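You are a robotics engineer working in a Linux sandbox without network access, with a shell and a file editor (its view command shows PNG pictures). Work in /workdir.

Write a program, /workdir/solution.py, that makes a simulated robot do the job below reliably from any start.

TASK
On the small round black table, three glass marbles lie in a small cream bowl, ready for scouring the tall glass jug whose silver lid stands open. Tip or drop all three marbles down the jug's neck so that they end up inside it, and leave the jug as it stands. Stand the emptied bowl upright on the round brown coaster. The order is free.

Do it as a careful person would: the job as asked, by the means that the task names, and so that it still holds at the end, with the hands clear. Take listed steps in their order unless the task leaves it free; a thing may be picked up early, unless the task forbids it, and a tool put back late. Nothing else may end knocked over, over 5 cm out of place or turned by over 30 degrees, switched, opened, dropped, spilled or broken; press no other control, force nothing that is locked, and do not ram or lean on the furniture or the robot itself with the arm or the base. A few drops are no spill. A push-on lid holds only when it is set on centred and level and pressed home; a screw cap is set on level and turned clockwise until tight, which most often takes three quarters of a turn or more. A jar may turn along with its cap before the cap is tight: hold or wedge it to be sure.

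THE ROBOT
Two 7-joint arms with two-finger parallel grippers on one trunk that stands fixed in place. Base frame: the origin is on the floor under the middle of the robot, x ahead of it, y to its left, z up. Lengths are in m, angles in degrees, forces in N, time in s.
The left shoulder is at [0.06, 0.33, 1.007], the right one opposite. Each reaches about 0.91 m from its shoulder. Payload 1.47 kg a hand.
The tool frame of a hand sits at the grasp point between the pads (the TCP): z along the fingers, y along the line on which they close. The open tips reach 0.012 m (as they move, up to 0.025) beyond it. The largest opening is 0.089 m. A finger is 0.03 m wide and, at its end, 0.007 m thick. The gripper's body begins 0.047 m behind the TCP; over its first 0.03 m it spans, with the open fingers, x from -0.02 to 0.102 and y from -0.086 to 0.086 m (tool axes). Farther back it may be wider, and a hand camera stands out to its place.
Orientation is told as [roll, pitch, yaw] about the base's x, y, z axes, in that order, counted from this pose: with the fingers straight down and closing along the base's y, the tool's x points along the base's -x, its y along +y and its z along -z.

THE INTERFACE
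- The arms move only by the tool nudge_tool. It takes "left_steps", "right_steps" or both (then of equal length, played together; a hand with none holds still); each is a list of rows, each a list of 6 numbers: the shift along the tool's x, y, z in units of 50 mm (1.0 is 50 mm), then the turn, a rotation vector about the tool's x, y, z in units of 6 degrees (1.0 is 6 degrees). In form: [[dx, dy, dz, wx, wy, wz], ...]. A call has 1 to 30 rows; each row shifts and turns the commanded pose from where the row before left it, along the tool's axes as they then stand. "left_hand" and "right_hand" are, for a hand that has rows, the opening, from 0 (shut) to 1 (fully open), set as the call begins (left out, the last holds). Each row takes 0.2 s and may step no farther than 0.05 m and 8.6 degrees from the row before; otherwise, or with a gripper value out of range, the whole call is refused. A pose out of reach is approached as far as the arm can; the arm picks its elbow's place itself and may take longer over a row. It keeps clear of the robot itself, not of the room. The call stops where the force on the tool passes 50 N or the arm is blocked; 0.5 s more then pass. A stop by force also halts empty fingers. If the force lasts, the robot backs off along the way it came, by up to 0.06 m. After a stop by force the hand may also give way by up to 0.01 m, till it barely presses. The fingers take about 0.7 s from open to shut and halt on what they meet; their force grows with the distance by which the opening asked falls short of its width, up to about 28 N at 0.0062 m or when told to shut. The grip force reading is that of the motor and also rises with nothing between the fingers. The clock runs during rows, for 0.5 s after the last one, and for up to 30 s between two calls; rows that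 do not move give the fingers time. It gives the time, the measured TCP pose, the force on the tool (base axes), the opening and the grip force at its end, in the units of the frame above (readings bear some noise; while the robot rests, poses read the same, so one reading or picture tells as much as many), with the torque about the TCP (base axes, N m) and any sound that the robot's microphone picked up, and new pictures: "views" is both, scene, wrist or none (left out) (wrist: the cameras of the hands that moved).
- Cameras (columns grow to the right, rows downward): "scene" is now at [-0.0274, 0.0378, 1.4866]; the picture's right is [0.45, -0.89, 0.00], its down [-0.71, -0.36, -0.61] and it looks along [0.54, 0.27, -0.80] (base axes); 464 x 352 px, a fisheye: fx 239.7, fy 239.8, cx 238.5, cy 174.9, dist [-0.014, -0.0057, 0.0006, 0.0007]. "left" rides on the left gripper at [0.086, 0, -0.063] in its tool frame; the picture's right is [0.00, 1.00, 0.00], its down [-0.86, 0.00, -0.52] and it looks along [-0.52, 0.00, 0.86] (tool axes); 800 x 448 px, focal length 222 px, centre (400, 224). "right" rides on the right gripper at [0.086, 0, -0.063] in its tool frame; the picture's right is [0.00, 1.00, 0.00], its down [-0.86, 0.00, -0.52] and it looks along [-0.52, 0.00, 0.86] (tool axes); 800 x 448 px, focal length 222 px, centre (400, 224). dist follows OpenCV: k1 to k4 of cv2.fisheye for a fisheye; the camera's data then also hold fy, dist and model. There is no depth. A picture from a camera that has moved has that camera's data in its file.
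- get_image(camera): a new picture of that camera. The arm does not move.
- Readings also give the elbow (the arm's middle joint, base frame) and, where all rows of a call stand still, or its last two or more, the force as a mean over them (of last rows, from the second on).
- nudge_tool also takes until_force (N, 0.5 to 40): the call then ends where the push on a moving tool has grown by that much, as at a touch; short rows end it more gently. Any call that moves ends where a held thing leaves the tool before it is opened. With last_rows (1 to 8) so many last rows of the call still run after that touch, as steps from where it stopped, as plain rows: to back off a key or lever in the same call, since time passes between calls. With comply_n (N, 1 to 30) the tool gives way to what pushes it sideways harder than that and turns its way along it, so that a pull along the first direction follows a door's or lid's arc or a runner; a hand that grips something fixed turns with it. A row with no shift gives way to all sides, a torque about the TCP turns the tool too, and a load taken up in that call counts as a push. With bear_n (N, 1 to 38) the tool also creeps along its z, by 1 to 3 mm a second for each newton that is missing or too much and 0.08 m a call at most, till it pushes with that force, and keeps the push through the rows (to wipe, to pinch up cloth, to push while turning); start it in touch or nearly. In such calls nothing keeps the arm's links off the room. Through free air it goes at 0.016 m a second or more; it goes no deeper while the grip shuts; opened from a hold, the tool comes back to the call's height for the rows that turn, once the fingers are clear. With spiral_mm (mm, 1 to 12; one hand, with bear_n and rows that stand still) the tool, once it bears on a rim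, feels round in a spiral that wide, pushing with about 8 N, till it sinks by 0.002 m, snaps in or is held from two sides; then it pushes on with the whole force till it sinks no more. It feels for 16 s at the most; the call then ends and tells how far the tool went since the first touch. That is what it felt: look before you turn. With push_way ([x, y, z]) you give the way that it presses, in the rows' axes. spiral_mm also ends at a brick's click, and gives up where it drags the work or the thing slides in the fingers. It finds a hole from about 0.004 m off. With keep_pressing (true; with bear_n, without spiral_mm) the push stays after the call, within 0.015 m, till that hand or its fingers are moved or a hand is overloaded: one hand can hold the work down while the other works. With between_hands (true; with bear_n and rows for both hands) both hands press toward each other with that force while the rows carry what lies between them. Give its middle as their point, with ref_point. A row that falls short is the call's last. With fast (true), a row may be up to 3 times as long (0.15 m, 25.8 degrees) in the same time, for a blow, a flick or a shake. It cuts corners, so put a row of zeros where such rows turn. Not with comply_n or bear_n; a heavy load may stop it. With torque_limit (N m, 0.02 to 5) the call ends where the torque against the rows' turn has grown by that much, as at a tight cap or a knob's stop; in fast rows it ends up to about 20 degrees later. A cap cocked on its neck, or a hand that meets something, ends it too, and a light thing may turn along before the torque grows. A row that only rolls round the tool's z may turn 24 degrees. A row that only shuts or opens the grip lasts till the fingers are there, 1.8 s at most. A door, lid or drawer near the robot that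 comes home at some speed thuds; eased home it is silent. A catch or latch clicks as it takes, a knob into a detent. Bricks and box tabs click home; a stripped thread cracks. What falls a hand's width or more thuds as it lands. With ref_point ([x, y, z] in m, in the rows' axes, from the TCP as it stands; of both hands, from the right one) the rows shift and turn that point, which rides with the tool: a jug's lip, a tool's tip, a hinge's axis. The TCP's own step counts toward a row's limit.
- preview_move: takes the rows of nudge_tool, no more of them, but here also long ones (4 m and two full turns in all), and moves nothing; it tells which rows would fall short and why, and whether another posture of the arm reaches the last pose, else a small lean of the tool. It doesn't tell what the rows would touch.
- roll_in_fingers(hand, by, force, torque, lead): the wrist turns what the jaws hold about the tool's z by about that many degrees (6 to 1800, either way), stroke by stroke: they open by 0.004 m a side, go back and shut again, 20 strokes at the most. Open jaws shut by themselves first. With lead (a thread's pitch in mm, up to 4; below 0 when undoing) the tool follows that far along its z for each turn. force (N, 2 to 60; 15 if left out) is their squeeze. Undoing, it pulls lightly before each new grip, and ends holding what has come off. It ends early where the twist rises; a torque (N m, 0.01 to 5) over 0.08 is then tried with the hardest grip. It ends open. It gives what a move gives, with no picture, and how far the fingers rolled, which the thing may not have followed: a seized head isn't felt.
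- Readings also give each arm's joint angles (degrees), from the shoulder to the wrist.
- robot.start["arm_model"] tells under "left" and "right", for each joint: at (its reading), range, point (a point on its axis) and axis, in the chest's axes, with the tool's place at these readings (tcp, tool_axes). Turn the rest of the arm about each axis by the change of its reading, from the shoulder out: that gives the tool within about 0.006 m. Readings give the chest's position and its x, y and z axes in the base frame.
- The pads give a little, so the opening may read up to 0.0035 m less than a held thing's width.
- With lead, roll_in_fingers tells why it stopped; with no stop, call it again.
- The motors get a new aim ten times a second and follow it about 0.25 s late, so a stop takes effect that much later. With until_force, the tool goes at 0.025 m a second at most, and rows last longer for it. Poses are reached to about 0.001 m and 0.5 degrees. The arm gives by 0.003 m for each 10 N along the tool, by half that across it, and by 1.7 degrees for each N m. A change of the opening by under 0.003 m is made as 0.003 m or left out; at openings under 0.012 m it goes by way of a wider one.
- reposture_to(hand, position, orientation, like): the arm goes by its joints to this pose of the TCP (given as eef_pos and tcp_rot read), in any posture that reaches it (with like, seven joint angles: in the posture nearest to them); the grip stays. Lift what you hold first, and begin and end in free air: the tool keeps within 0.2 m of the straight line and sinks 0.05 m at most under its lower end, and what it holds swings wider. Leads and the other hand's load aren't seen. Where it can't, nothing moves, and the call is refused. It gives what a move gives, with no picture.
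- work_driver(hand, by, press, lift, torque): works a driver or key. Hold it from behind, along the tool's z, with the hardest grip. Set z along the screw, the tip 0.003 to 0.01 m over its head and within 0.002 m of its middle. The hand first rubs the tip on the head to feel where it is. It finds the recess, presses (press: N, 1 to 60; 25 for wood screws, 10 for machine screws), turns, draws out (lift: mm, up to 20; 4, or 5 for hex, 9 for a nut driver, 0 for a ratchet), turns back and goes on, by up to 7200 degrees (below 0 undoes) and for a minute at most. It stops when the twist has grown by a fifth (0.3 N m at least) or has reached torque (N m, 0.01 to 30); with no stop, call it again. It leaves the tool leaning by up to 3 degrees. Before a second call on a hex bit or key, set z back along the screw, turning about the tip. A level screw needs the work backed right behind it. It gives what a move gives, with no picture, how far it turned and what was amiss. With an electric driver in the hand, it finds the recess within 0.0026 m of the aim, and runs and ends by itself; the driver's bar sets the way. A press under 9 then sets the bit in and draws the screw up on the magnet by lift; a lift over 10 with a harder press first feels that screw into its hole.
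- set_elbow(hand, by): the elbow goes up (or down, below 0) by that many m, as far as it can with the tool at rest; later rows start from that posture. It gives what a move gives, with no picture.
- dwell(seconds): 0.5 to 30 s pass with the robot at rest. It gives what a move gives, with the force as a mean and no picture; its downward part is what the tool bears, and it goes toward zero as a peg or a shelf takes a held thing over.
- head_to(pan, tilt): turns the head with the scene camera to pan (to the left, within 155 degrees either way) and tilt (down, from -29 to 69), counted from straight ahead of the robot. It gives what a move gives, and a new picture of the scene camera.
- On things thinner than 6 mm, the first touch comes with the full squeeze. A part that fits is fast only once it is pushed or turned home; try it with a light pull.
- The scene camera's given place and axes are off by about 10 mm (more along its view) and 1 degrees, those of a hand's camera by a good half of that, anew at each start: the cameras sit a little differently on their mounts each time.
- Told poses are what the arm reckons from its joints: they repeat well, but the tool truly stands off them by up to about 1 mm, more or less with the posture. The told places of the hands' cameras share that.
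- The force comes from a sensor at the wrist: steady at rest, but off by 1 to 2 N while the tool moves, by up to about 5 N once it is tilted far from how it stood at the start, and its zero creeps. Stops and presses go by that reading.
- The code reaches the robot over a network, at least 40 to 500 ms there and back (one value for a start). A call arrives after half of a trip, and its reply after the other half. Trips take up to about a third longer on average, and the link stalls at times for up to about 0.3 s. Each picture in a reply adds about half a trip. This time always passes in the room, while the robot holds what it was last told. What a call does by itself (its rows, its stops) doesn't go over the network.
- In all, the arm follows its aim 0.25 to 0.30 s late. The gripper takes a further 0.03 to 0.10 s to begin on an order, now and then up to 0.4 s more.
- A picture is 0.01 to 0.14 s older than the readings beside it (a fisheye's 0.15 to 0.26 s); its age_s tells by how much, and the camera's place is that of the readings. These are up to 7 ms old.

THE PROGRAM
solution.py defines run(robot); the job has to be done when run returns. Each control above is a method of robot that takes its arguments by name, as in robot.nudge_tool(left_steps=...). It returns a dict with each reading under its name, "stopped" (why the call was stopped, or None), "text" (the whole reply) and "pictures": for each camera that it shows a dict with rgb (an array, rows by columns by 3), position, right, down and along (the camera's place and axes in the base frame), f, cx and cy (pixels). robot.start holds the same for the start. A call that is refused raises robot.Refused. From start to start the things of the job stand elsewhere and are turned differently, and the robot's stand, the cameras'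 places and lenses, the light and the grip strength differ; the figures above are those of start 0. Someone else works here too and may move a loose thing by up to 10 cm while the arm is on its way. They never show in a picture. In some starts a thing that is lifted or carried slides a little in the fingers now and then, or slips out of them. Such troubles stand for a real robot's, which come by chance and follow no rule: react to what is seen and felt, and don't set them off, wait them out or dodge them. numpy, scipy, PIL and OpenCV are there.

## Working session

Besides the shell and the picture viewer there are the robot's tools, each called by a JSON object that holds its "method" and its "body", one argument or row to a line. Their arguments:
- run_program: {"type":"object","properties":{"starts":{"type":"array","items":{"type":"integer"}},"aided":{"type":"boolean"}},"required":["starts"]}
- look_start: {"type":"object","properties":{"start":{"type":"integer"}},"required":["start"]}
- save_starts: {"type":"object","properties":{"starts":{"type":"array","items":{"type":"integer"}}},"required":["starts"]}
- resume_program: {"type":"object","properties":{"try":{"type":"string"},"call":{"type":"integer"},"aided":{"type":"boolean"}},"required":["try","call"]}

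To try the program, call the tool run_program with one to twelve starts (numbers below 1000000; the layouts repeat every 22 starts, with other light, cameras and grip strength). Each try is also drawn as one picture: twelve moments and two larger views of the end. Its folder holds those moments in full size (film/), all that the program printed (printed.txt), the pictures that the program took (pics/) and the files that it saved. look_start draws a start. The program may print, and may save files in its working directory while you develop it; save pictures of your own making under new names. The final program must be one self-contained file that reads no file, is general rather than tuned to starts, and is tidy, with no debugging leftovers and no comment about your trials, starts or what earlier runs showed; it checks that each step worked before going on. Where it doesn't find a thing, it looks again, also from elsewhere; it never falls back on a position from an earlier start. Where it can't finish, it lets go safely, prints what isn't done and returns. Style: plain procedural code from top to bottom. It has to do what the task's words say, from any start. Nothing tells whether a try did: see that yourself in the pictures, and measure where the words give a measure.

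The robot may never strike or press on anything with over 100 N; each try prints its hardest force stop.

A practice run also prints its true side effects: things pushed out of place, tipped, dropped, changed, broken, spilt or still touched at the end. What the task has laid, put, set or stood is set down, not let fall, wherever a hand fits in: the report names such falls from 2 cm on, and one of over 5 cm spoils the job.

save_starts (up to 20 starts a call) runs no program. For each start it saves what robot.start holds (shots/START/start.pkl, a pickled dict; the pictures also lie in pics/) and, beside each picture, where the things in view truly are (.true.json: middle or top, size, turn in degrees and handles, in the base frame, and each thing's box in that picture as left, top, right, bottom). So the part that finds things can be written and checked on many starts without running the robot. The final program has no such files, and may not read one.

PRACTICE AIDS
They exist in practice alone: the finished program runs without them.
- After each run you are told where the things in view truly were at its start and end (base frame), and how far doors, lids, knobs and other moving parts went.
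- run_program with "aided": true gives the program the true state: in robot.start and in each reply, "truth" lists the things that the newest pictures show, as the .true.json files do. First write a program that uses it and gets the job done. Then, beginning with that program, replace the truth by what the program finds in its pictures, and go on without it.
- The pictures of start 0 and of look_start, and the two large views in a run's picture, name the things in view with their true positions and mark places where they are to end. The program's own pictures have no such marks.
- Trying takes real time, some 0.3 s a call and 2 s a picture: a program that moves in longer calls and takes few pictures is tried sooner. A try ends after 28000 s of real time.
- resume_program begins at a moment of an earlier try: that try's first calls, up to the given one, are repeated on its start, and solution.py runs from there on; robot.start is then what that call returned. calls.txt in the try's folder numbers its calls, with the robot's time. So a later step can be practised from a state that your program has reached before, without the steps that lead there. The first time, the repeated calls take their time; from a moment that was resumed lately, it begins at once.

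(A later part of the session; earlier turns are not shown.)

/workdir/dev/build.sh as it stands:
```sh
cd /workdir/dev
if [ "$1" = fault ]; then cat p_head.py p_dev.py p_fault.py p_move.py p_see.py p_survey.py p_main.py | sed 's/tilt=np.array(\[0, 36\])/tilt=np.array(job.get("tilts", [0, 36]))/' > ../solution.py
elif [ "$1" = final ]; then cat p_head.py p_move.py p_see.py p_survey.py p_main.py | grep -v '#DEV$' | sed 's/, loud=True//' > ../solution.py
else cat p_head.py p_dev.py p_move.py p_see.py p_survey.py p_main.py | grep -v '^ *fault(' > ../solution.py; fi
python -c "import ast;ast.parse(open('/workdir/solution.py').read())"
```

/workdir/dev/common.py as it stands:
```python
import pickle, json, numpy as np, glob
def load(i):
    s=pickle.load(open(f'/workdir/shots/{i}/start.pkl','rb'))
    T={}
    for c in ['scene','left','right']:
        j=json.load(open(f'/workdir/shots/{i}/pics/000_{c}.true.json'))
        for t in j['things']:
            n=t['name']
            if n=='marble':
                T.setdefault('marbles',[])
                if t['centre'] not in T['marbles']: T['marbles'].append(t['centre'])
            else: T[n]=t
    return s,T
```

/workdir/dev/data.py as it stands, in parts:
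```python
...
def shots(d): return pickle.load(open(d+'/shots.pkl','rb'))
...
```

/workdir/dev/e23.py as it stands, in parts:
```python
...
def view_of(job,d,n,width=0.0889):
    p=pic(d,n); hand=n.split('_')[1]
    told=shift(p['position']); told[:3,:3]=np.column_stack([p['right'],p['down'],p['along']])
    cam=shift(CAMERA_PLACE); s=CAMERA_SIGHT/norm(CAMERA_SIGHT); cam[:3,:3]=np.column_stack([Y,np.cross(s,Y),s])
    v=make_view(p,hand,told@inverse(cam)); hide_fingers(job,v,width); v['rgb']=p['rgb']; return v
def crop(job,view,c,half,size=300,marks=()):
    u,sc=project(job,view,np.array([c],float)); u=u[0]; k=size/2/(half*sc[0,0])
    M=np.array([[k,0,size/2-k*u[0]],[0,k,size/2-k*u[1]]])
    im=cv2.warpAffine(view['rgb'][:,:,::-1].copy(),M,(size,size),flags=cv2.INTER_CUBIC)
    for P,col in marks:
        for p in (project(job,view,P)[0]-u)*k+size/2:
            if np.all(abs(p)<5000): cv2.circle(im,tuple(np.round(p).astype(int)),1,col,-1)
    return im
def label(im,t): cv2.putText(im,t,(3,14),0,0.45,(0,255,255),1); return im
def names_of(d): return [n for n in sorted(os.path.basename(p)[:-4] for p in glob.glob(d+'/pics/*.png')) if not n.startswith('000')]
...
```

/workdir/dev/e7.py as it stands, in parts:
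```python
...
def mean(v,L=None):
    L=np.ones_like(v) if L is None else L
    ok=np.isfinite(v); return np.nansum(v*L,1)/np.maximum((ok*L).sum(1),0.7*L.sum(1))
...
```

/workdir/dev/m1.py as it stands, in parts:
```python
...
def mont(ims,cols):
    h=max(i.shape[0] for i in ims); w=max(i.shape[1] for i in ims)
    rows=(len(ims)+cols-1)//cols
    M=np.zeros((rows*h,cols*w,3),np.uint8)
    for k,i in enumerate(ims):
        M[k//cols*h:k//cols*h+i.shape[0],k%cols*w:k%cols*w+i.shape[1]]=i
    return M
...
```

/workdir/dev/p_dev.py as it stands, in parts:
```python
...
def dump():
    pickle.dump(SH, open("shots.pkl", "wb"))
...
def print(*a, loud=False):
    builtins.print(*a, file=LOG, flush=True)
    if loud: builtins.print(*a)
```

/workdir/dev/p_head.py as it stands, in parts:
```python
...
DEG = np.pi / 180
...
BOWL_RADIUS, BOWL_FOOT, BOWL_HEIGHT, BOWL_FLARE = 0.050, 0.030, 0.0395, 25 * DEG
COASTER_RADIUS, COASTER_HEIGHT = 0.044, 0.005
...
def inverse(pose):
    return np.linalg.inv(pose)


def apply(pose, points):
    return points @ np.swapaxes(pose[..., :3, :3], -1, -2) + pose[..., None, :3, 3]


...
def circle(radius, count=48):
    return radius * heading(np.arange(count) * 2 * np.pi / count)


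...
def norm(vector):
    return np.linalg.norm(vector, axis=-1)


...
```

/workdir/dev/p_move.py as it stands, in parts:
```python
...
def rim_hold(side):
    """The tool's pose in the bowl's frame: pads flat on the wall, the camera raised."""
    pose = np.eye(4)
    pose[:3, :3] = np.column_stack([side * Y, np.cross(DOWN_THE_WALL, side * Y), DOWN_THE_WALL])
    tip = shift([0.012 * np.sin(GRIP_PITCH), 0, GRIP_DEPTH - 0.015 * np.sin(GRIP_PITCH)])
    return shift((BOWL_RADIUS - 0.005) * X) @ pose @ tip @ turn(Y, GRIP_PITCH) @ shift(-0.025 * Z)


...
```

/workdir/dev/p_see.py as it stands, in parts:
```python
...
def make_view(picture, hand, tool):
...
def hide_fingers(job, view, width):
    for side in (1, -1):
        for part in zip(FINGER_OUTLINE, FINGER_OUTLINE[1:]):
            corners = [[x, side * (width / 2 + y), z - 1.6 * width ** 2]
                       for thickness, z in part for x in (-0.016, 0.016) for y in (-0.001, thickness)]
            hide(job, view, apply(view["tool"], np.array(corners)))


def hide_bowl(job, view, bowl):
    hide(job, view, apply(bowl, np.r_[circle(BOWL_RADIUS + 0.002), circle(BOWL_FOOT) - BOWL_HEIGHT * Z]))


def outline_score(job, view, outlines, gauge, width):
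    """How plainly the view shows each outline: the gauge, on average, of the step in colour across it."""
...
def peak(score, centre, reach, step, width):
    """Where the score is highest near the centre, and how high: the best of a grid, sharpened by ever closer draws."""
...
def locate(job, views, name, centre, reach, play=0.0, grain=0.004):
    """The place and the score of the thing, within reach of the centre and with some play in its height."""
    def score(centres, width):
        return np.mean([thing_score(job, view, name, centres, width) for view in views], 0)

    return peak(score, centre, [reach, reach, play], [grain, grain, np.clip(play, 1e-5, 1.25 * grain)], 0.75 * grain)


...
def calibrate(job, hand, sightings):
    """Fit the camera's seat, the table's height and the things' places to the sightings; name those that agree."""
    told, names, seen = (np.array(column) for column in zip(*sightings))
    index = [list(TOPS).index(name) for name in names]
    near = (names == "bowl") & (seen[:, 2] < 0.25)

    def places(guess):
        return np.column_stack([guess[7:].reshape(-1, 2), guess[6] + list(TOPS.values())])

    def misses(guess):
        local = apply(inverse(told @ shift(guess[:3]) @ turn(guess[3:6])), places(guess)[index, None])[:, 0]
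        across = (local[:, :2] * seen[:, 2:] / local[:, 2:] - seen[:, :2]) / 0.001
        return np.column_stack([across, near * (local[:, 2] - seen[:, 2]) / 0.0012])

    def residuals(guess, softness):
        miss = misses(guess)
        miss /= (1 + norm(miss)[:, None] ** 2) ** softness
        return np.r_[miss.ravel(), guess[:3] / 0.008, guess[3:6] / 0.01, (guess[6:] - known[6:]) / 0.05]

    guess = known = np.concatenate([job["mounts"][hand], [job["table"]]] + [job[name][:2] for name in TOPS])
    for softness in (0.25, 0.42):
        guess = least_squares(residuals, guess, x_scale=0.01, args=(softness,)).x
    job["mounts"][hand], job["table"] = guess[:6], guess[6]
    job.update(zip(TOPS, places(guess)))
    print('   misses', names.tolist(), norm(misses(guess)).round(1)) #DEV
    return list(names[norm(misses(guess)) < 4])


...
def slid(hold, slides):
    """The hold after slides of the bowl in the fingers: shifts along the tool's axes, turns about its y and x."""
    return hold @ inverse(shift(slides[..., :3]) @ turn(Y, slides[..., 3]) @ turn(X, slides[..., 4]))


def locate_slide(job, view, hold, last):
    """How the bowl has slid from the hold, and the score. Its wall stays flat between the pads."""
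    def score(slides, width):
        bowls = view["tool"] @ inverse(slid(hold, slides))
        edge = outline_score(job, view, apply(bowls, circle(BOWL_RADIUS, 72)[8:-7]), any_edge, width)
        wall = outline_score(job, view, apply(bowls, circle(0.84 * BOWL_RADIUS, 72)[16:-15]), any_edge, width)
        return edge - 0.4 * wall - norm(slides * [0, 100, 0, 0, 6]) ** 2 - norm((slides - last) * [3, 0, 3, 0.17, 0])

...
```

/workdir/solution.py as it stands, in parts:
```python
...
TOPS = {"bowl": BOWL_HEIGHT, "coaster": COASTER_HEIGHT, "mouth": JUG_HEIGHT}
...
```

```bash
cd /workdir/dev; cat > e27.py <<'E'
from sv import *
R={o['d']:o for o in pickle.load(open('sv_old.pkl','rb'))}
ims=[]
for s in (231,233,234):
    d=f'/workdir/runs/022_start{s}'; o=R[d]; job=o['job2']; N=names_of(d)[9:16]
    V=[view_of(job,d,n,0.006) for n in N]
    side=max((1,-1),key=lambda sd:locate_slide(job,V[0],rim_hold(sd),np.zeros(5))[1]); hold=rim_hold(side); last=np.zeros(5)
    for n,v in zip(N,V):
        last,sc=locate_slide(job,v,hold,last); bowl=v['tool']@inverse(slid(hold,last)); hide_bowl(job,v,bowl)
        c,cs=locate(job,[v],'coaster',job['coaster'],0.11)
        print(s,n,'slide',(last[:3]*1000).round(1),(last[3:]/DEG).round(1),'%.2f'%sc,'bowl-coaster',((bowl[:3,3]-o['T']['coaster'])*1000).round(1),'tilt %.1f'%(np.arccos(bowl[2,2].clip(-1,1))/DEG),'coaster err',((c-o['T']['coaster'])*1000).round(1),'%.2f'%cs)
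        if n in N[-3:] and s<234: ims.append(label(crop(job,v,bowl[:3,3]-0.02*Z,0.085,380,[(apply(bowl,circle(BOWL_RADIUS)),(0,255,0)),(c+circle(COASTER_RADIUS),(255,255,0))]),f'{s} {n}'))
cv2.imwrite('a.png',mont(ims,3))
E
python e27.py
```

```text
231 032_right slide [-1.4 -0.1  1.9] [0.3 0.1] 0.70 bowl-coaster [174.   66.9  66.2] tilt 0.6 coaster err [ 44.4 110.9   1.4] 0.04
231 036_right slide [-1.5  0.2  2.1] [0.2 0.1] 0.86 bowl-coaster [ 73.8 -93.3 439. ] tilt 0.5 coaster err [ 0.2 -2.1  1.4] 0.82
231 038_right slide [-1.7 -0.1  2.2] [ 0. -0.] 0.79 bowl-coaster [ 87.1 -91.8 376.3] tilt 48.2 coaster err [ 1.1 -1.4  1.5] 0.82
231 044_right slide [-1.6  0.1  2.2] [0.2 0. ] 0.89 bowl-coaster [ 71.6 -92.2 371.6] tilt 0.3 coaster err [ 0.8 -1.7  1.5] 0.82
231 048_right slide [-2.  -0.   3.3] [2.5 0.1] 0.75 bowl-coaster [  3.   -2.4 437.6] tilt 1.7 coaster err [ 0.8 -1.1  1.4] 0.80
231 050_right slide [-2.1 -0.   3.6] [ 2. -0.] 0.75 bowl-coaster [ -1.   -3.3 199.1] tilt 1.1 coaster err [ 0.2 -1.2  1.4] 0.80
231 053_right slide [ 3.4  0.4 -2.8] [-3.5  0. ] 0.56 bowl-coaster [ 0.3  2.6 88.9] tilt 4.5 coaster err [ 0.4 -0.7  1.4] 0.42
233 032_left slide [-3.4  0.2  2.3] [ 0.4 -0.1] 0.79 bowl-coaster [-177.4  -52.6   62.6] tilt 0.4 coaster err [-0.4  0.1  1.1] 0.81
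233 036_left slide [-3.3  0.7  1.2] [ 1.1 -0.3] 0.80 bowl-coaster [-183.9   94.2  440.2] tilt 0.7 coaster err [-1.3 -0.5  1.1] 0.87
233 038_left slide [-4.1  0.2  4. ] [-0.4  0.5] 0.73 bowl-coaster [-170.4  105.8  378.2] tilt 47.2 coaster err [-1.6 -0.5  1.1] 0.89
233 044_left slide [-3.5 -0.1  3.5] [-0.4  0.3] 0.80 bowl-coaster [-183.2   94.4  372. ] tilt 1.1 coaster err [-1.1  0.   1.1] 0.88
233 048_left slide [-3.7 -0.2  3.7] [-0.2  0.4] 0.70 bowl-coaster [ -0.6  -1.3 438.9] tilt 0.6 coaster err [-0.8 -1.7  1.2] 0.85
233 050_left slide [-4.7  0.4  5.7] [2.8 0.8] 0.70 bowl-coaster [ -0.5  -1.1 199.6] tilt 4.0 coaster err [-0.5 -0.8  1.1] 0.86
233 052_left slide [-4.5  0.1  5.5] [3.2 0.5] 0.75 bowl-coaster [-1.2 -1.2 80.9] tilt 0.0 coaster err [-0.9 -1.2  1.1] 0.50
234 032_right slide [-2.1 -0.6  3.6] [-0.   0.3] 0.75 bowl-coaster [125.6  29.   61.3] tilt 0.8 coaster err [ -33.5 -105.7    1. ] 0.04
234 036_right slide [-2.4  0.3  5.3] [-0.9  0.1] 0.83 bowl-coaster [ 97.2 -83.6 438.8] tilt 1.3 coaster err [ 1.9 -0.6  1. ] 0.62
234 039_right slide [-2.4 -0.3  5.1] [-0.7 -0.2] 0.79 bowl-coaster [ 94.  -99.5 375.6] tilt 47.9 coaster err [1.6 0.1 1. ] 0.56
234 045_right slide [-2.1 -0.4  4.5] [-0.5 -0.1] 0.82 bowl-coaster [ 97.1 -83.7 370.1] tilt 0.0 coaster err [ 1.7 -0.3  1. ] 0.33
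234 049_right slide [-2.2 -0.4  4.5] [-0.3 -0.1] 0.74 bowl-coaster [ -0.8  -0.  438.2] tilt 0.6 coaster err [-0.2  0.1  1. ] 0.78
234 051_right slide [-3.  -0.5  6.2] [5.  0.2] 0.64 bowl-coaster [  2.5  -2.1 198.5] tilt 4.7 coaster err [-0.2  0.1  1. ] 0.77
234 054_right slide [-2.2 -0.1  5.5] [5.2 0.8] 0.70 bowl-coaster [ 1.6 -1.3 79.9] tilt 0.8 coaster err [-0.9  0.5  1. ] 0.44
```

View /workdir/dev/a.png

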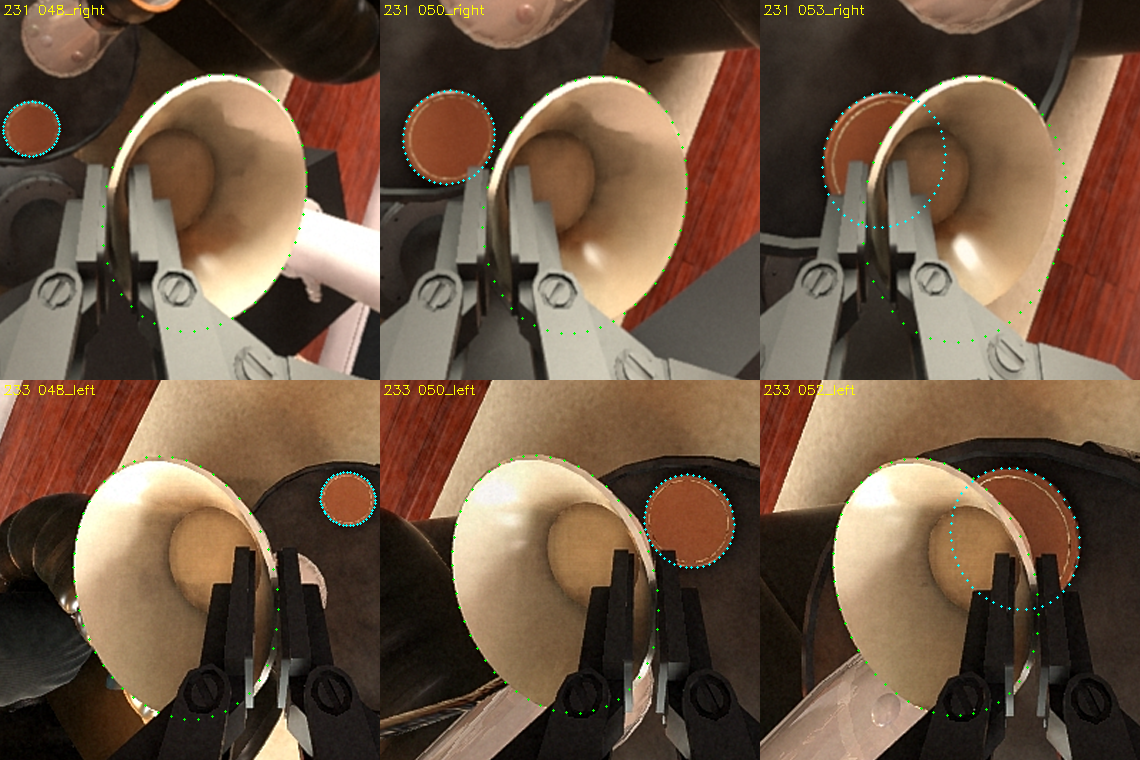

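```bash
cd /workdir/dev
cat > hv.py <<'E'
from sv import *
CAL={o['d']:o for o in pickle.load(open('e26.pkl','rb'))['w2L1',0] if 'job2' in o}
def held_views(d):
    o=CAL[d]; job=o['job2']; V=[]
    if os.path.exists(d+'/shots.pkl'):
        for s in pickle.load(open(d+'/shots.pkl','rb')):
            if 0.003<s['width']<0.013 and s['hand']==o['hand']:
                v=make_view(s['pic'],s['hand'],s['tool']); hide_fingers(job,v,s['width']); v.update(rgb=s['pic']['rgb'],tag=s['tag'],truth=s['truth']); V.append(v)
            elif V: break
    else:
        N=names_of(d)[9:-11]
        V=[{**view_of(job,d,n,0.006),'tag':n,'truth':None} for n in N]
    return job,V
def track(d,fn=locate_slide):
    job,V=held_views(d)
    if not V: return None
    T=CAL[d]['T']; side=min((1,-1),key=lambda sd:norm(((V[0]['tool']@inverse(rim_hold(sd)))[:3,3]-T['bowl'])[:2]))
    hold=rim_hold(side); last=np.zeros(5); out=[]
    for v in V:
        s,sc=fn(job,v,hold,last)
        if sc>0.3: last=s
        out.append(np.r_[s,sc])
    return side,np.array(out)
def floor(d):
    t=track(d)
    if t is None: return None
    job,V=held_views(d); rs=np.arange(0.02,0.034,0.0005); hs=np.arange(0.028,0.042,0.001); A=[]
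    for v,s in zip(V,t[1]):
        b=v['tool']@inverse(slid(rim_hold(t[0]),s[:5]))
        rings=np.array([apply(b,circle(r,72)[14:-13]-h*Z) for r in rs for h in hs])
        A.append([outline_score(job,v,rings,g,0.001).reshape(len(rs),-1) for g in (any_edge,paler)])
    return t,np.array(A)
if __name__=='__main__':
    from multiprocessing import Pool
    cv2.setNumThreads(0); D=[d for d in CAL if d[14:17]>'007']
    with Pool(2) as p: O=dict(zip(D,p.map(floor,D)))
    O={d:o for d,o in O.items() if o}; pickle.dump(O,open('hv.pkl','wb'))
    A=np.concatenate([o[1] for o in O.values()]); print(A.shape)
    np.set_printoptions(linewidth=200)
    print((A.mean(0)[0][::2]*100).round().astype(int)); print((A.mean(0)[1][::2]*100).round().astype(int))
    for d,((side,t),_) in O.items():
        j=norm(np.diff(t[:,:3],axis=0))*1000
        if len(j) and j.max()>3.5: print(d[14:],' '.join('(%.0f %.0f %.0f|%.2f)'%(s[0]*1000,s[2]*1000,s[3]/DEG,s[5]) for s in t[:10]))
E
time OMP_NUM_THREADS=1 OPENBLAS_NUM_THREADS=1 python hv.py
```

```text
(500, 2, 29, 15)
[[17 19 19 18 18 18 17 16 15 14 13 13 13 12 12]
 [16 18 20 20 19 19 19 18 17 16 15 14 13 13 13]
 [16 16 18 20 20 19 20 20 19 18 17 15 14 14 14]
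 [16 16 16 18 20 20 19 19 20 19 18 17 16 15 15]
 [16 16 15 15 17 20 20 19 18 19 19 19 19 19 19]
 [15 16 15 15 14 16 19 19 19 19 21 22 22 22 21]
 [15 15 16 15 15 15 18 22 24 23 23 23 23 22 21]
 [14 15 17 18 19 19 18 20 23 24 23 22 21 21 21]
 [15 16 17 18 19 19 18 16 17 20 22 21 20 21 21]
 [15 15 16 17 18 18 18 18 17 17 19 21 21 21 21]
 [14 14 15 16 16 18 19 19 18 17 17 19 21 21 21]
 [14 15 15 15 15 16 17 18 18 18 17 17 19 21 21]
 [15 15 15 15 15 15 16 17 18 18 18 17 17 19 21]
 [15 15 15 15 14 15 15 16 17 18 18 18 17 17 19]
 [15 15 15 15 14 14 15 15 16 17 18 18 18 17 17]]
[[  7  10  10  10  11  11  10   9   7   6   5   4   3   3   3]
 [  4   8  10  11  11  11  12  11  10   9   7   6   5   4   4]
 [  0   4   8  11  12  12  12  13  12  11   9   8   6   5   4]
 [ -2   0   3   8  11  12  12  12  13  12  11   9   7   5   2]
 [ -3  -2  -1   3   7  11  12  11  11  11  10   8   6   3   0]
 [ -4  -4  -4  -2   1   5   9   9   8   6   5   4   3   1  -1]
 [ -5  -6  -7  -7  -7  -5  -2   2   2   1   0   1   1   1   0]
 [ -6  -8 -10 -12 -13 -13 -11  -7  -2   0   0   0   1   2   2]
 [ -7  -9 -11 -12 -13 -14 -13 -11  -6  -2   1   1   1   1   1]
 [ -7  -8  -9 -11 -12 -13 -13 -13 -11  -8  -3   0   1   0   1]
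 [ -7  -8  -8  -9 -11 -12 -13 -14 -13 -12  -9  -4  -1   0   1]
 [ -8  -8  -8  -9 -10 -11 -12 -13 -13 -13 -11  -8  -4  -1   0]
 [ -8  -8  -8  -8  -9  -9 -10 -11 -12 -12 -12 -10  -8  -4  -1]
 [ -9  -8  -8  -8  -8  -8  -8  -9 -10 -11 -11 -10  -9  -7  -3]
 [ -9  -8  -8  -8  -8  -8  -7  -8  -8  -9  -9 -10  -9  -8  -5]]
008_start100 (1 1 -0|0.89) (-4 1 1|0.72) (-1 1 0|0.76) (-3 0 2|0.71) (-1 2 0|0.87) (-1 2 -0|0.83) (-1 2 0|0.74)
009_start104 (-2 -0 1|0.68) (-2 1 1|0.54) (-4 -3 4|0.52) (-3 -0 2|0.55) (-3 1 0|0.71) (-4 2 1|0.78) (-2 1 1|0.81)
009_start110 (-3 -1 2|0.68) (-1 0 -1|0.58) (-3 -1 1|0.63) (-4 0 1|0.56) (-2 2 -1|0.86) (-4 -1 1|0.79) (-4 -1 2|0.72)
009_start112 (-0 0 0|0.92) (-2 1 1|0.92) (-1 -3 2|0.81) (-3 2 5|0.90) (-3 3 7|0.87) (-3 3 7|0.71) (-3 5 6|0.63)
010_start117 (-2 3 3|0.92) (-3 4 5|0.86) (-2 4 5|0.62) (-3 5 7|0.82) (-6 4 11|0.81) (-7 5 15|0.78) (-7 6 15|0.81)
010_start122 (-1 1 0|0.90) (-5 -0 2|0.77) (-1 1 -0|0.74) (-5 1 5|0.76) (-2 4 1|0.85) (-4 6 7|0.84) (-4 6 11|0.85)
012_start1 (-1 1 0|0.87) (-2 2 3|0.53) (-2 2 2|0.75) (-3 1 3|0.55) (-3 1 3|0.54) (-2 2 6|0.74) (-3 6 10|0.76) (-3 6 10|0.74) (-3 10 13|0.59) (-3 9 12|0.58)
012_start10 (-1 0 0|0.78) (-3 4 5|0.88) (-2 4 5|0.89) (-6 4 12|0.82) (-4 7 14|0.83) (-5 7 14|0.79) (-5 7 14|0.68)
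020_start141 (-1 1 -0|0.70) (-3 4 7|0.85) (-4 4 7|0.91) (-3 5 7|0.86) (-4 6 10|0.88) (-5 7 10|0.82) (-4 6 10|0.69)
020_start144 (-0 0 -1|0.90) (-1 4 -2|0.68) (-1 3 -1|0.82) (-2 2 -1|0.72) (-1 2 -1|0.83) (-4 5 -1|0.84) (-2 4 -1|0.81)
020_start145 (-1 -0 0|0.84) (-1 1 -1|0.80) (-2 1 -0|0.66) (-2 2 -1|0.79) (-5 0 2|0.75) (-2 3 -1|0.80) (-2 3 -1|0.84)
020_start147 (-0 2 0|0.78) (-1 2 0|0.80) (-1 1 0|0.76) (-1 1 0|0.75) (-3 5 6|0.71) (-3 5 6|0.66) (-4 6 6|0.48)
020_start148 (-2 -1 2|0.58) (-2 -1 1|0.58) (-4 -3 4|0.67) (-5 -2 4|0.57) (-5 -1 3|0.85) (-5 -3 4|0.79) (-5 -2 4|0.76)
020_start149 (-0 0 -0|0.67) (-3 3 5|0.78) (-2 1 6|0.67) (-6 2 11|0.67) (-6 3 11|0.75) (-6 3 11|0.76) (-6 2 11|0.61)
020_start153 (-4 -1 3|0.71) (-6 3 10|0.68) (-6 3 9|0.76) (-6 3 10|0.61) (-6 4 10|0.74) (-4 5 8|0.72) (-6 4 10|0.73)
021_start220 (-1 -0 0|0.68) (-3 4 5|0.56) (-5 2 8|0.62) (-3 3 6|0.60) (-3 3 6|0.88) (-4 5 8|0.81) (-4 5 9|0.77)
022_start231 (-1 3 -0|0.70) (-1 3 -0|0.87) (-1 3 -0|0.80) (-1 3 0|0.89) (-2 4 2|0.75) (-2 4 2|0.76) (4 -2 -4|0.56)
022_start235 (-3 0 2|0.72) (-1 3 -1|0.68) (-4 1 2|0.52) (-5 3 4|0.64) (-5 4 4|0.82) (-3 5 6|0.65) (-3 6 6|0.58)
022_start240 (-2 0 -0|0.74) (-3 4 7|0.85) (-3 4 7|0.61) (-3 4 8|0.72) (-3 4 8|0.85) (-3 4 8|0.88) (-6 3 10|0.74)
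022_start241 (-5 -0 6|0.66) (-6 7 13|0.70) (-7 7 13|0.68) (-6 7 13|0.68) (-6 7 13|0.78) (-4 8 11|0.71) (-6 7 13|0.69)
real	0m59.449s
user	1m53.690s
sys	0m1.427s
```

```bash
cd /workdir/dev; cat > e28.py <<'E'
from hv import *
import sys
def mk(floor=0,inner=0,cont=1,gain=1.2,wall=0.4,ri=0.0465):
    g=lambda step:np.tanh(gain*norm(step))
    def fn(job,view,hold,last):
        def score(slides,width):
            bowls=view["tool"]@inverse(slid(hold,slides))
            t=outline_score(job,view,apply(bowls,circle(BOWL_RADIUS,72)[8:-7]),g,width)
            t=t-wall*outline_score(job,view,apply(bowls,circle(0.84*BOWL_RADIUS,72)[16:-15]),g,width)
            if floor: t=t+floor*outline_score(job,view,apply(bowls,circle(0.0265,72)[14:-13]-0.036*Z),g,width)
            if inner: t=t+inner*outline_score(job,view,apply(bowls,circle(ri,72)[8:-7]),g,width)
            return t-norm(slides*[0,100,0,0,6])**2-cont*norm((slides-last)*[3,0,3,0.17,0])
        return peak(score,last,[0.02,0,0.02,22*DEG,0],[0.002,0.001,0.002,3*DEG,1*DEG],0.002)
    return fn
def one(a): return track(a[0],mk(**a[1]))[1]
if __name__=='__main__':
    from multiprocessing import Pool
    cv2.setNumThreads(0); O=pickle.load(open('hv.pkl','rb')); D=list(O); out={}
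    for a in eval(sys.argv[1]):
        if a:
            with Pool(2) as p: T=p.map(one,[(d,a) for d in D])
        else: T=[O[d][0][1] for d in D]
        out[str(a)]=T
        back=[];who=[]
        for d,t in zip(D,T):
            for i in range(1,len(t)):
                back.append(max((t[:i,2].max()-t[i,2]),(t[i,0]-t[:i,0].min()),0)*1000); who.append(d[14:])
        back=np.array(back); k=np.argsort(-back)[:4]
        print(a,'back rms %.2f >3: %d'%(np.sqrt(np.mean(back**2)),(back>3).sum()),[(who[i],round(float(back[i]),1)) for i in k],'min score %.2f'%min(t[:,5].min() for t in T),flush=True)
    pickle.dump((D,out),open('e28.pkl','wb'))
E
time OMP_NUM_THREADS=1 OPENBLAS_NUM_THREADS=1 python e28.py "[{},dict(floor=1),dict(cont=2.5),dict(gain=2.5),dict(gain=2.5,floor=0.5),dict(gain=2.5,floor=0.5,cont=2),dict(gain=2.5,inner=0.4)]"
```

```text
{} back rms 1.20 >3: 9 [('022_start231', 6.5), ('009_start104', 3.8), ('010_start122', 3.8), ('009_start112', 3.3)] min score 0.42
{'floor': 1} back rms 1.63 >3: 22 [('012_start0', 10.3), ('021_start220', 9.3), ('012_start0', 8.3), ('012_start0', 7.4)] min score 0.58
{'cont': 2.5} back rms 0.90 >3: 3 [('010_start122', 3.7), ('012_start0', 3.1), ('010_start120', 3.0), ('012_start7', 2.9)] min score 0.40
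{'gain': 2.5} back rms 1.31 >3: 13 [('012_start0', 4.0), ('009_start111', 4.0), ('009_start111', 3.7), ('020_start148', 3.5)] min score 0.62
{'gain': 2.5, 'floor': 0.5} back rms 1.49 >3: 17 [('021_start220', 7.5), ('012_start0', 7.5), ('012_start0', 6.2), ('012_start0', 6.0)] min score 0.81
{'gain': 2.5, 'floor': 0.5, 'cont': 2} back rms 1.27 >3: 13 [('021_start220', 7.2), ('012_start0', 6.7), ('012_start0', 5.5), ('011_start0', 5.4)] min score 0.80
{'gain': 2.5, 'inner': 0.4} back rms 1.63 >3: 41 [('022_start231', 6.7), ('009_start108', 5.6), ('009_start103', 5.1), ('010_start122', 4.3)] min score 0.71
real	6m46.724s
user	13m3.004s
sys	0m5.493s
```

```bash
cd /workdir/dev; cat > e29.py <<'E'
from e28 import *
O=pickle.load(open('hv.pkl','rb')); D,TT=pickle.load(open('e28.pkl','rb'))
def one(a):
    d,var=a; fn=mk(**var); job,V=held_views(d); side=O[d][0][0]; k=D.index(d)
    ref=np.median([TT[x][k] for x in ('{}',"{'cont': 2.5}","{'gain': 2.5}")],0)
    rng=np.random.default_rng(k); E=[]
    for v,s in zip(V,ref):
        jump=np.array([-rng.uniform(0,.008),0,rng.uniform(0,.016),rng.uniform(0,16)*DEG,0])
        g,sc=fn(job,v,rim_hold(side),s[:5]-jump)
        a,b=(inverse(slid(rim_hold(side),x)) for x in (g,s[:5]))
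        E.append(norm(a[:3,3]-b[:3,3])*1000)
    return E
if __name__=='__main__':
    from multiprocessing import Pool
    cv2.setNumThreads(0)
    for var in [{},dict(cont=2),dict(cont=2.5),dict(cont=2,gain=1.8)]:
        with Pool(2) as p: E=np.concatenate(p.map(one,[(d,var) for d in D]))
        t=track('/workdir/runs/022_start231',mk(**var))[1][-1]
        print(var,'rms %.2f'%np.sqrt(np.mean(E**2)),'>4:',(E>4).sum(),np.sort(E)[-6:].round(1),'231:',(t[:3]*1000).round(1),flush=True)
E
time OMP_NUM_THREADS=1 OPENBLAS_NUM_THREADS=1 python e29.py
```

```text
{} rms 0.84 >4: 1 [2.3 2.3 2.4 2.4 2.7 7.9] 231: [ 3.7  0.3 -2.3]
{'cont': 2} rms 1.03 >4: 2 [2.9 3.1 3.3 3.8 4.8 7.9] 231: [-1.7  0.2  3.8]
{'cont': 2.5} rms 1.16 >4: 3 [3.2 3.2 3.8 4.9 7.2 7.7] 231: [-1.6  0.   3.3]
{'cont': 2, 'gain': 1.8} rms 1.09 >4: 2 [2.8 3.  3.1 3.1 4.9 7.7] 231: [-1.7  0.1  3.7]
real	3m32.363s
user	6m42.158s
sys	0m3.107s
```

```bash
cd /workdir/dev; python - <<'E'
s=open('p_see.py').read()
a='''    def residuals(guess, softness):
        miss = misses(guess)
        miss /= (1 + norm(miss)[:, None] ** 2) ** softness
'''
b='''    def residuals(guess):
        miss = misses(guess)
        miss *= 2 / (1 + norm(miss)[:, None] ** 2) ** 0.25
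'''
assert a in s; s=s.replace(a,b)
a='''    guess = known = np.concatenate([job["mounts"][hand], [job["table"]]] + [job[name][:2] for name in TOPS])
    for softness in (0.25, 0.42):
        guess = least_squares(residuals, guess, x_scale=0.01, args=(softness,)).x
'''
b='''    known = np.concatenate([job["mounts"][hand], [job["table"]]] + [job[name][:2] for name in TOPS])
    guess = least_squares(residuals, known, x_scale=0.01).x
'''
assert a in s; s=s.replace(a,b)
a='[3, 0, 3, 0.17, 0]'; assert s.count(a)==1; s=s.replace(a,'[6, 0, 6, 0.34, 0]')
open('p_see.py','w').write(s)
E
sh build.sh final; cp ../solution.py old/final4.py; diff old/final3.py old/final4.py
```

```text
549c549
<     def residuals(guess, softness):
---
>     def residuals(guess):
551c551
<         miss /= (1 + norm(miss)[:, None] ** 2) ** softness
---
>         miss *= 2 / (1 + norm(miss)[:, None] ** 2) ** 0.25
554,556c554,555
<     guess = known = np.concatenate([job["mounts"][hand], [job["table"]]] + [job[name][:2] for name in TOPS])
<     for softness in (0.25, 0.42):
<         guess = least_squares(residuals, guess, x_scale=0.01, args=(softness,)).x
---
>     known = np.concatenate([job["mounts"][hand], [job["table"]]] + [job[name][:2] for name in TOPS])
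>     guess = least_squares(residuals, known, x_scale=0.01).x
584c583
<         return edge - 0.4 * wall - norm(slides * [0, 100, 0, 0, 6]) ** 2 - norm((slides - last) * [3, 0, 3, 0.17, 0])
---
>         return edge - 0.4 * wall - norm(slides * [0, 100, 0, 0, 6]) ** 2 - norm((slides - last) * [6, 0, 6, 0.34, 0])
```

{"method": "run_program", "body": {
  "starts": [242,243,244,245,246,247,248,249,250,251,252]
}}

```text
start 242: the program ran to its end; ended at 116 s after 72 calls; force stops 0; side effects: none; picture: runs/023_start242/film.png
truly, at the start (base frame, m): marble middle [0.438, -0.032, 0.57], turned -43.0 degrees; claret jug middle [0.386, 0.177, 0.705], turned 135.0 degrees; marble middle [0.431, -0.006, 0.57], turned -43.0 degrees; marble middle [0.412, -0.026, 0.57], turned -43.0 degrees; small cream bowl middle [0.427, -0.021, 0.576], turned -43.0 degrees; leather coaster middle [0.578, 0.071, 0.558], turned 52.0 degrees; claret jug lid middle [0.36, 0.203, 0.891], turned to 100.0 degrees (shut 0.0, open 100.0)
truly, at the end (base frame, m): marble middle [0.36, 0.166, 0.573], turned 171.0 degrees; claret jug middle [0.386, 0.177, 0.705], turned 135.0 degrees; marble middle [0.377, 0.211, 0.573], turned 171.0 degrees; marble middle [0.369, 0.142, 0.573], turned 19.0 degrees; small cream bowl middle [0.579, 0.07, 0.582], turned -58.0 degrees; leather coaster middle [0.578, 0.071, 0.558], turned 52.0 degrees; claret jug lid middle [0.36, 0.203, 0.891], turned to 100.0 degrees (shut 0.0, open 100.0)
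truly, parts that move: claret jug lid turns from 0 (shut) to 100 (open) degrees: 100 at the start, 100 to 100 on the way, 100 at the end
Done: the marbles are in the jug and the bowl stands on the coaster.

start 243: the program ran to its end; ended at 141 s after 72 calls; force stops 0; side effects: none; picture: runs/023_start243/film.png
truly, at the start (base frame, m): marble middle [0.398, -0.054, 0.57], turned -48.0 degrees; claret jug middle [0.338, 0.135, 0.705], turned -147.0 degrees; marble middle [0.393, -0.028, 0.57], turned -48.0 degrees; marble middle [0.372, -0.046, 0.57], turned -48.0 degrees; small cream bowl middle [0.388, -0.043, 0.576], turned -48.0 degrees; leather coaster middle [0.525, 0.054, 0.558], turned -45.0 degrees; claret jug lid middle [0.307, 0.114, 0.891], turned to 100.0 degrees (shut 0.0, open 100.0)
truly, at the end (base frame, m): marble middle [0.341, 0.121, 0.573], turned -172.0 degrees; claret jug middle [0.339, 0.135, 0.705], turned -147.0 degrees; marble middle [0.363, 0.14, 0.573], turned 134.0 degrees; small cream bowl middle [0.526, 0.054, 0.582], turned -14.0 degrees; leather coaster middle [0.525, 0.054, 0.558], turned -45.0 degrees; claret jug lid middle [0.308, 0.114, 0.891], turned to 100.0 degrees (shut 0.0, open 100.0)
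truly, parts that move: claret jug lid turns from 0 (shut) to 100 (open) degrees: 100 at the start, 100 to 100 on the way, 100 at the end
Done: the marbles are in the jug and the bowl stands on the coaster.

start 244: the program ran to its end; ended at 133 s after 72 calls; force stops 0; side effects: none; picture: runs/023_start244/film.png
truly, at the start (base frame, m): marble middle [0.48, -0.085, 0.57], turned -85.0 degrees; claret jug middle [0.608, 0.103, 0.705], turned 91.0 degrees; marble middle [0.492, -0.061, 0.57], turned -85.0 degrees; marble middle [0.464, -0.063, 0.57], turned -85.0 degrees; small cream bowl middle [0.479, -0.07, 0.576], turned -85.0 degrees; leather coaster middle [0.66, -0.072, 0.558], turned -118.0 degrees; claret jug lid middle [0.607, 0.14, 0.891], turned to 100.0 degrees (shut 0.0, open 100.0)
truly, at the end (base frame, m): marble middle [0.57, 0.1, 0.573], turned 159.0 degrees; claret jug middle [0.608, 0.103, 0.705], turned 91.0 degrees; marble middle [0.609, 0.087, 0.573], turned -28.0 degrees; marble middle [0.606, 0.049, 0.573], turned 26.0 degrees; small cream bowl middle [0.657, -0.073, 0.582], turned -12.0 degrees; leather coaster middle [0.66, -0.072, 0.558], turned -118.0 degrees; claret jug lid middle [0.607, 0.14, 0.891], turned to 100.0 degrees (shut 0.0, open 100.0)
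truly, parts that move: claret jug lid turns from 0 (shut) to 100 (open) degrees: 100 at the start, 100 to 100 on the way, 100 at the end
Done: the marbles are in the jug and the bowl stands on the coaster.

start 245: the program ran to its end; ended at 167 s after 89 calls; force stops 0; side effects: none; picture: runs/023_start245/film.png
truly, at the start (base frame, m): marble middle [0.447, -0.102, 0.57], turned -48.0 degrees; claret jug middle [0.471, 0.116, 0.705], turned 43.0 degrees; marble middle [0.442, -0.076, 0.57], turned -48.0 degrees; marble middle [0.421, -0.095, 0.57], turned -48.0 degrees; small cream bowl middle [0.437, -0.091, 0.576], turned -48.0 degrees; leather coaster middle [0.533, -0.03, 0.558], turned 125.0 degrees; claret jug lid middle [0.498, 0.141, 0.891], turned to 100.0 degrees (shut 0.0, open 100.0)
truly, at the end (base frame, m): marble middle [0.444, 0.151, 0.573], turned 45.0 degrees; claret jug middle [0.471, 0.116, 0.705], turned 43.0 degrees; marble middle [0.427, 0.115, 0.573], turned 14.0 degrees; marble middle [0.461, 0.084, 0.573], turned 11.0 degrees; small cream bowl middle [0.532, -0.032, 0.582], turned -48.0 degrees; leather coaster middle [0.533, -0.03, 0.558], turned 125.0 degrees; claret jug lid middle [0.498, 0.141, 0.891], turned to 100.0 degrees (shut 0.0, open 100.0)
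truly, parts that move: claret jug lid turns from 0 (shut) to 100 (open) degrees: 100 at the start, 100 to 100 on the way, 100 at the end
Setback: the jug's lid wasn't seen clearly.
Done: the marbles are in the jug and the bowl stands on the coaster.

start 246: the program ran to its end; ended at 136 s after 72 calls; force stops 0; side effects: none; picture: runs/023_start246/film.png
truly, at the start (base frame, m): marble middle [0.514, 0.01, 0.57], turned -45.0 degrees; claret jug middle [0.478, 0.227, 0.705], turned 48.0 degrees; marble middle [0.507, 0.036, 0.57], turned -45.0 degrees; marble middle [0.488, 0.016, 0.57], turned -45.0 degrees; small cream bowl middle [0.503, 0.021, 0.576], turned -45.0 degrees; leather coaster middle [0.655, 0.125, 0.558], turned -19.0 degrees; claret jug lid middle [0.503, 0.255, 0.891], turned to 100.0 degrees (shut 0.0, open 100.0)
truly, at the end (base frame, m): marble middle [0.429, 0.226, 0.573], turned -105.0 degrees; claret jug middle [0.478, 0.227, 0.705], turned 48.0 degrees; marble middle [0.487, 0.207, 0.573], turned -97.0 degrees; small cream bowl middle [0.656, 0.123, 0.582], turned -45.0 degrees; leather coaster middle [0.655, 0.125, 0.558], turned -19.0 degrees; claret jug lid middle [0.503, 0.255, 0.891], turned to 100.0 degrees (shut 0.0, open 100.0)
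truly, parts that move: claret jug lid turns from 0 (shut) to 100 (open) degrees: 100 at the start, 100 to 100 on the way, 100 at the end
Done: the marbles are in the jug and the bowl stands on the coaster.

start 247: the program ran to its end; ended at 144 s after 72 calls; force stops 0; side effects: none; picture: runs/023_start247/film.png
truly, at the start (base frame, m): marble middle [0.411, -0.073, 0.57], turned -48.0 degrees; claret jug middle [0.334, 0.107, 0.705], turned 139.0 degrees; marble middle [0.406, -0.046, 0.57], turned -48.0 degrees; marble middle [0.385, -0.065, 0.57], turned -48.0 degrees; small cream bowl middle [0.401, -0.062, 0.576], turned -48.0 degrees; leather coaster middle [0.513, 0.018, 0.558], turned 71.0 degrees; claret jug lid middle [0.306, 0.131, 0.891], turned to 100.0 degrees (shut 0.0, open 100.0)
truly, at the end (base frame, m): marble middle [0.326, 0.074, 0.573], turned -58.0 degrees; claret jug middle [0.334, 0.107, 0.705], turned 139.0 degrees; marble middle [0.34, 0.12, 0.573], turned 178.0 degrees; marble middle [0.364, 0.143, 0.573], turned -127.0 degrees; small cream bowl middle [0.514, 0.018, 0.582], turned -67.0 degrees; leather coaster middle [0.513, 0.018, 0.558], turned 71.0 degrees; claret jug lid middle [0.306, 0.131, 0.891], turned to 100.0 degrees (shut 0.0, open 100.0)
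truly, parts that move: claret jug lid turns from 0 (shut) to 100 (open) degrees: 100 at the start, 100 to 100 on the way, 100 at the end
Done: the marbles are in the jug and the bowl stands on the coaster.

start 248: the program ran to its end; ended at 147 s after 86 calls; force stops 0; side effects: none; picture: runs/023_start248/film.png
truly, at the start (base frame, m): marble middle [0.489, -0.097, 0.57], turned -39.0 degrees; claret jug middle [0.419, 0.099, 0.705], turned 64.0 degrees; marble middle [0.48, -0.072, 0.57], turned -39.0 degrees; marble middle [0.463, -0.094, 0.57], turned -39.0 degrees; small cream bowl middle [0.478, -0.088, 0.576], turned -39.0 degrees; leather coaster middle [0.611, 0.017, 0.558], turned -12.0 degrees; claret jug lid middle [0.436, 0.132, 0.891], turned to 100.0 degrees (shut 0.0, open 100.0)
truly, at the end (base frame, m): marble middle [0.408, 0.062, 0.573], turned 142.0 degrees; claret jug middle [0.419, 0.099, 0.705], turned 64.0 degrees; marble middle [0.414, 0.097, 0.573], turned 65.0 degrees; marble middle [0.426, 0.134, 0.573], turned -159.0 degrees; small cream bowl middle [0.612, 0.015, 0.582], turned -33.0 degrees; leather coaster middle [0.611, 0.017, 0.558], turned -12.0 degrees; claret jug lid middle [0.436, 0.132, 0.891], turned to 100.0 degrees (shut 0.0, open 100.0)
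truly, parts that move: claret jug lid turns from 0 (shut) to 100 (open) degrees: 100 at the start, 100 to 100 on the way, 100 at the end
Done: the marbles are in the jug and the bowl stands on the coaster.

start 249: the program ran to its end; ended at 172 s after 89 calls; force stops 0; side effects: none; picture: runs/023_start249/film.png
truly, at the start (base frame, m): marble middle [0.476, 0.109, 0.57], turned 141.0 degrees; claret jug middle [0.485, -0.087, 0.705], turned -127.0 degrees; marble middle [0.485, 0.083, 0.57], turned 141.0 degrees; marble middle [0.503, 0.105, 0.57], turned 141.0 degrees; small cream bowl middle [0.488, 0.099, 0.576], turned 141.0 degrees; leather coaster middle [0.345, -0.029, 0.558], turned -161.0 degrees; claret jug lid middle [0.462, -0.117, 0.891], turned to 100.0 degrees (shut 0.0, open 100.0)
truly, at the end (base frame, m): marble middle [0.449, -0.059, 0.573], turned -104.0 degrees; claret jug middle [0.485, -0.087, 0.705], turned -127.0 degrees; marble middle [0.529, -0.085, 0.573], turned -167.0 degrees; marble middle [0.486, -0.085, 0.573], turned -41.0 degrees; small cream bowl middle [0.346, -0.028, 0.582], turned 103.0 degrees; leather coaster middle [0.345, -0.029, 0.558], turned -161.0 degrees; claret jug lid middle [0.462, -0.117, 0.891], turned to 100.0 degrees (shut 0.0, open 100.0)
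truly, parts that move: claret jug lid turns from 0 (shut) to 100 (open) degrees: 100 at the start, 100 to 100 on the way, 100 at the end
Setback: the jug's lid wasn't seen clearly.
Done: the marbles are in the jug and the bowl stands on the coaster.

start 250: the program ran to its end; ended at 150 s after 84 calls; force stops 0; side effects: none; picture: runs/023_start250/film.png
truly, at the start (base frame, m): marble middle [0.481, -0.111, 0.57], turned -45.0 degrees; claret jug middle [0.466, 0.088, 0.705], turned 46.0 degrees; marble middle [0.475, -0.085, 0.57], turned -45.0 degrees; marble middle [0.455, -0.105, 0.57], turned -45.0 degrees; small cream bowl middle [0.471, -0.101, 0.576], turned -45.0 degrees; leather coaster middle [0.632, -0.042, 0.558], turned -153.0 degrees; claret jug lid middle [0.492, 0.114, 0.891], turned to 100.0 degrees (shut 0.0, open 100.0)
truly, at the end (base frame, m): marble middle [0.491, 0.085, 0.573], turned -80.0 degrees; claret jug middle [0.466, 0.088, 0.705], turned 46.0 degrees; marble middle [0.461, 0.088, 0.573], turned 33.0 degrees; small cream bowl middle [0.634, -0.042, 0.582], turned -32.0 degrees; leather coaster middle [0.632, -0.042, 0.558], turned -153.0 degrees; claret jug lid middle [0.492, 0.114, 0.891], turned to 100.0 degrees (shut 0.0, open 100.0)
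truly, parts that move: claret jug lid turns from 0 (shut) to 100 (open) degrees: 100 at the start, 100 to 100 on the way, 100 at the end
Done: the marbles are in the jug and the bowl stands on the coaster.

start 251: the program ran to its end; ended at 121 s after 72 calls; force stops 0; side effects: none; picture: runs/023_start251/film.png
truly, at the start (base frame, m): marble middle [0.548, -0.19, 0.57], turned -49.0 degrees; claret jug middle [0.532, -0.003, 0.705], turned -49.0 degrees; marble middle [0.522, -0.182, 0.57], turned -49.0 degrees; small cream bowl middle [0.538, -0.179, 0.576], turned -49.0 degrees; leather coaster middle [0.723, -0.118, 0.558], turned 126.0 degrees; claret jug lid middle [0.556, -0.031, 0.891], turned to 100.0 degrees (shut 0.0, open 100.0)
truly, at the end (base frame, m): claret jug middle [0.532, -0.003, 0.705], turned -49.0 degrees; marble middle [0.571, -0.004, 0.573], turned -47.0 degrees; small cream bowl middle [0.723, -0.117, 0.582], turned -48.0 degrees; leather coaster middle [0.723, -0.118, 0.558], turned 126.0 degrees; claret jug lid middle [0.556, -0.031, 0.891], turned to 100.0 degrees (shut 0.0, open 100.0)
truly, parts that move: claret jug lid turns from 0 (shut) to 100 (open) degrees: 100 at the start, 100 to 100 on the way, 100 at the end
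Done: the marbles are in the jug and the bowl stands on the coaster.

start 252: the program ran to its end; ended at 150 s after 72 calls; force stops 0; side effects: none; picture: runs/023_start252/film.png
truly, at the start (base frame, m): marble middle [0.485, -0.127, 0.57], turned -46.0 degrees; claret jug middle [0.439, 0.079, 0.705], turned -25.0 degrees; marble middle [0.479, -0.101, 0.57], turned -46.0 degrees; marble middle [0.459, -0.12, 0.57], turned -46.0 degrees; small cream bowl middle [0.474, -0.116, 0.576], turned -46.0 degrees; leather coaster middle [0.58, -0.01, 0.558], turned -133.0 degrees; claret jug lid middle [0.473, 0.064, 0.891], turned to 100.0 degrees (shut 0.0, open 100.0)
truly, at the end (base frame, m): marble middle [0.47, 0.077, 0.573], turned -54.0 degrees; claret jug middle [0.439, 0.079, 0.705], turned -25.0 degrees; marble middle [0.459, 0.123, 0.573], turned -49.0 degrees; marble middle [0.434, 0.134, 0.573], turned 173.0 degrees; small cream bowl middle [0.581, -0.01, 0.582], turned -78.0 degrees; leather coaster middle [0.58, -0.01, 0.558], turned -133.0 degrees; claret jug lid middle [0.473, 0.064, 0.891], turned to 100.0 degrees (shut 0.0, open 100.0)
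truly, parts that move: claret jug lid turns from 0 (shut) to 100 (open) degrees: 100 at the start, 100 to 100 on the way, 100 at the end
Done: the marbles are in the jug and the bowl stands on the coaster.
```

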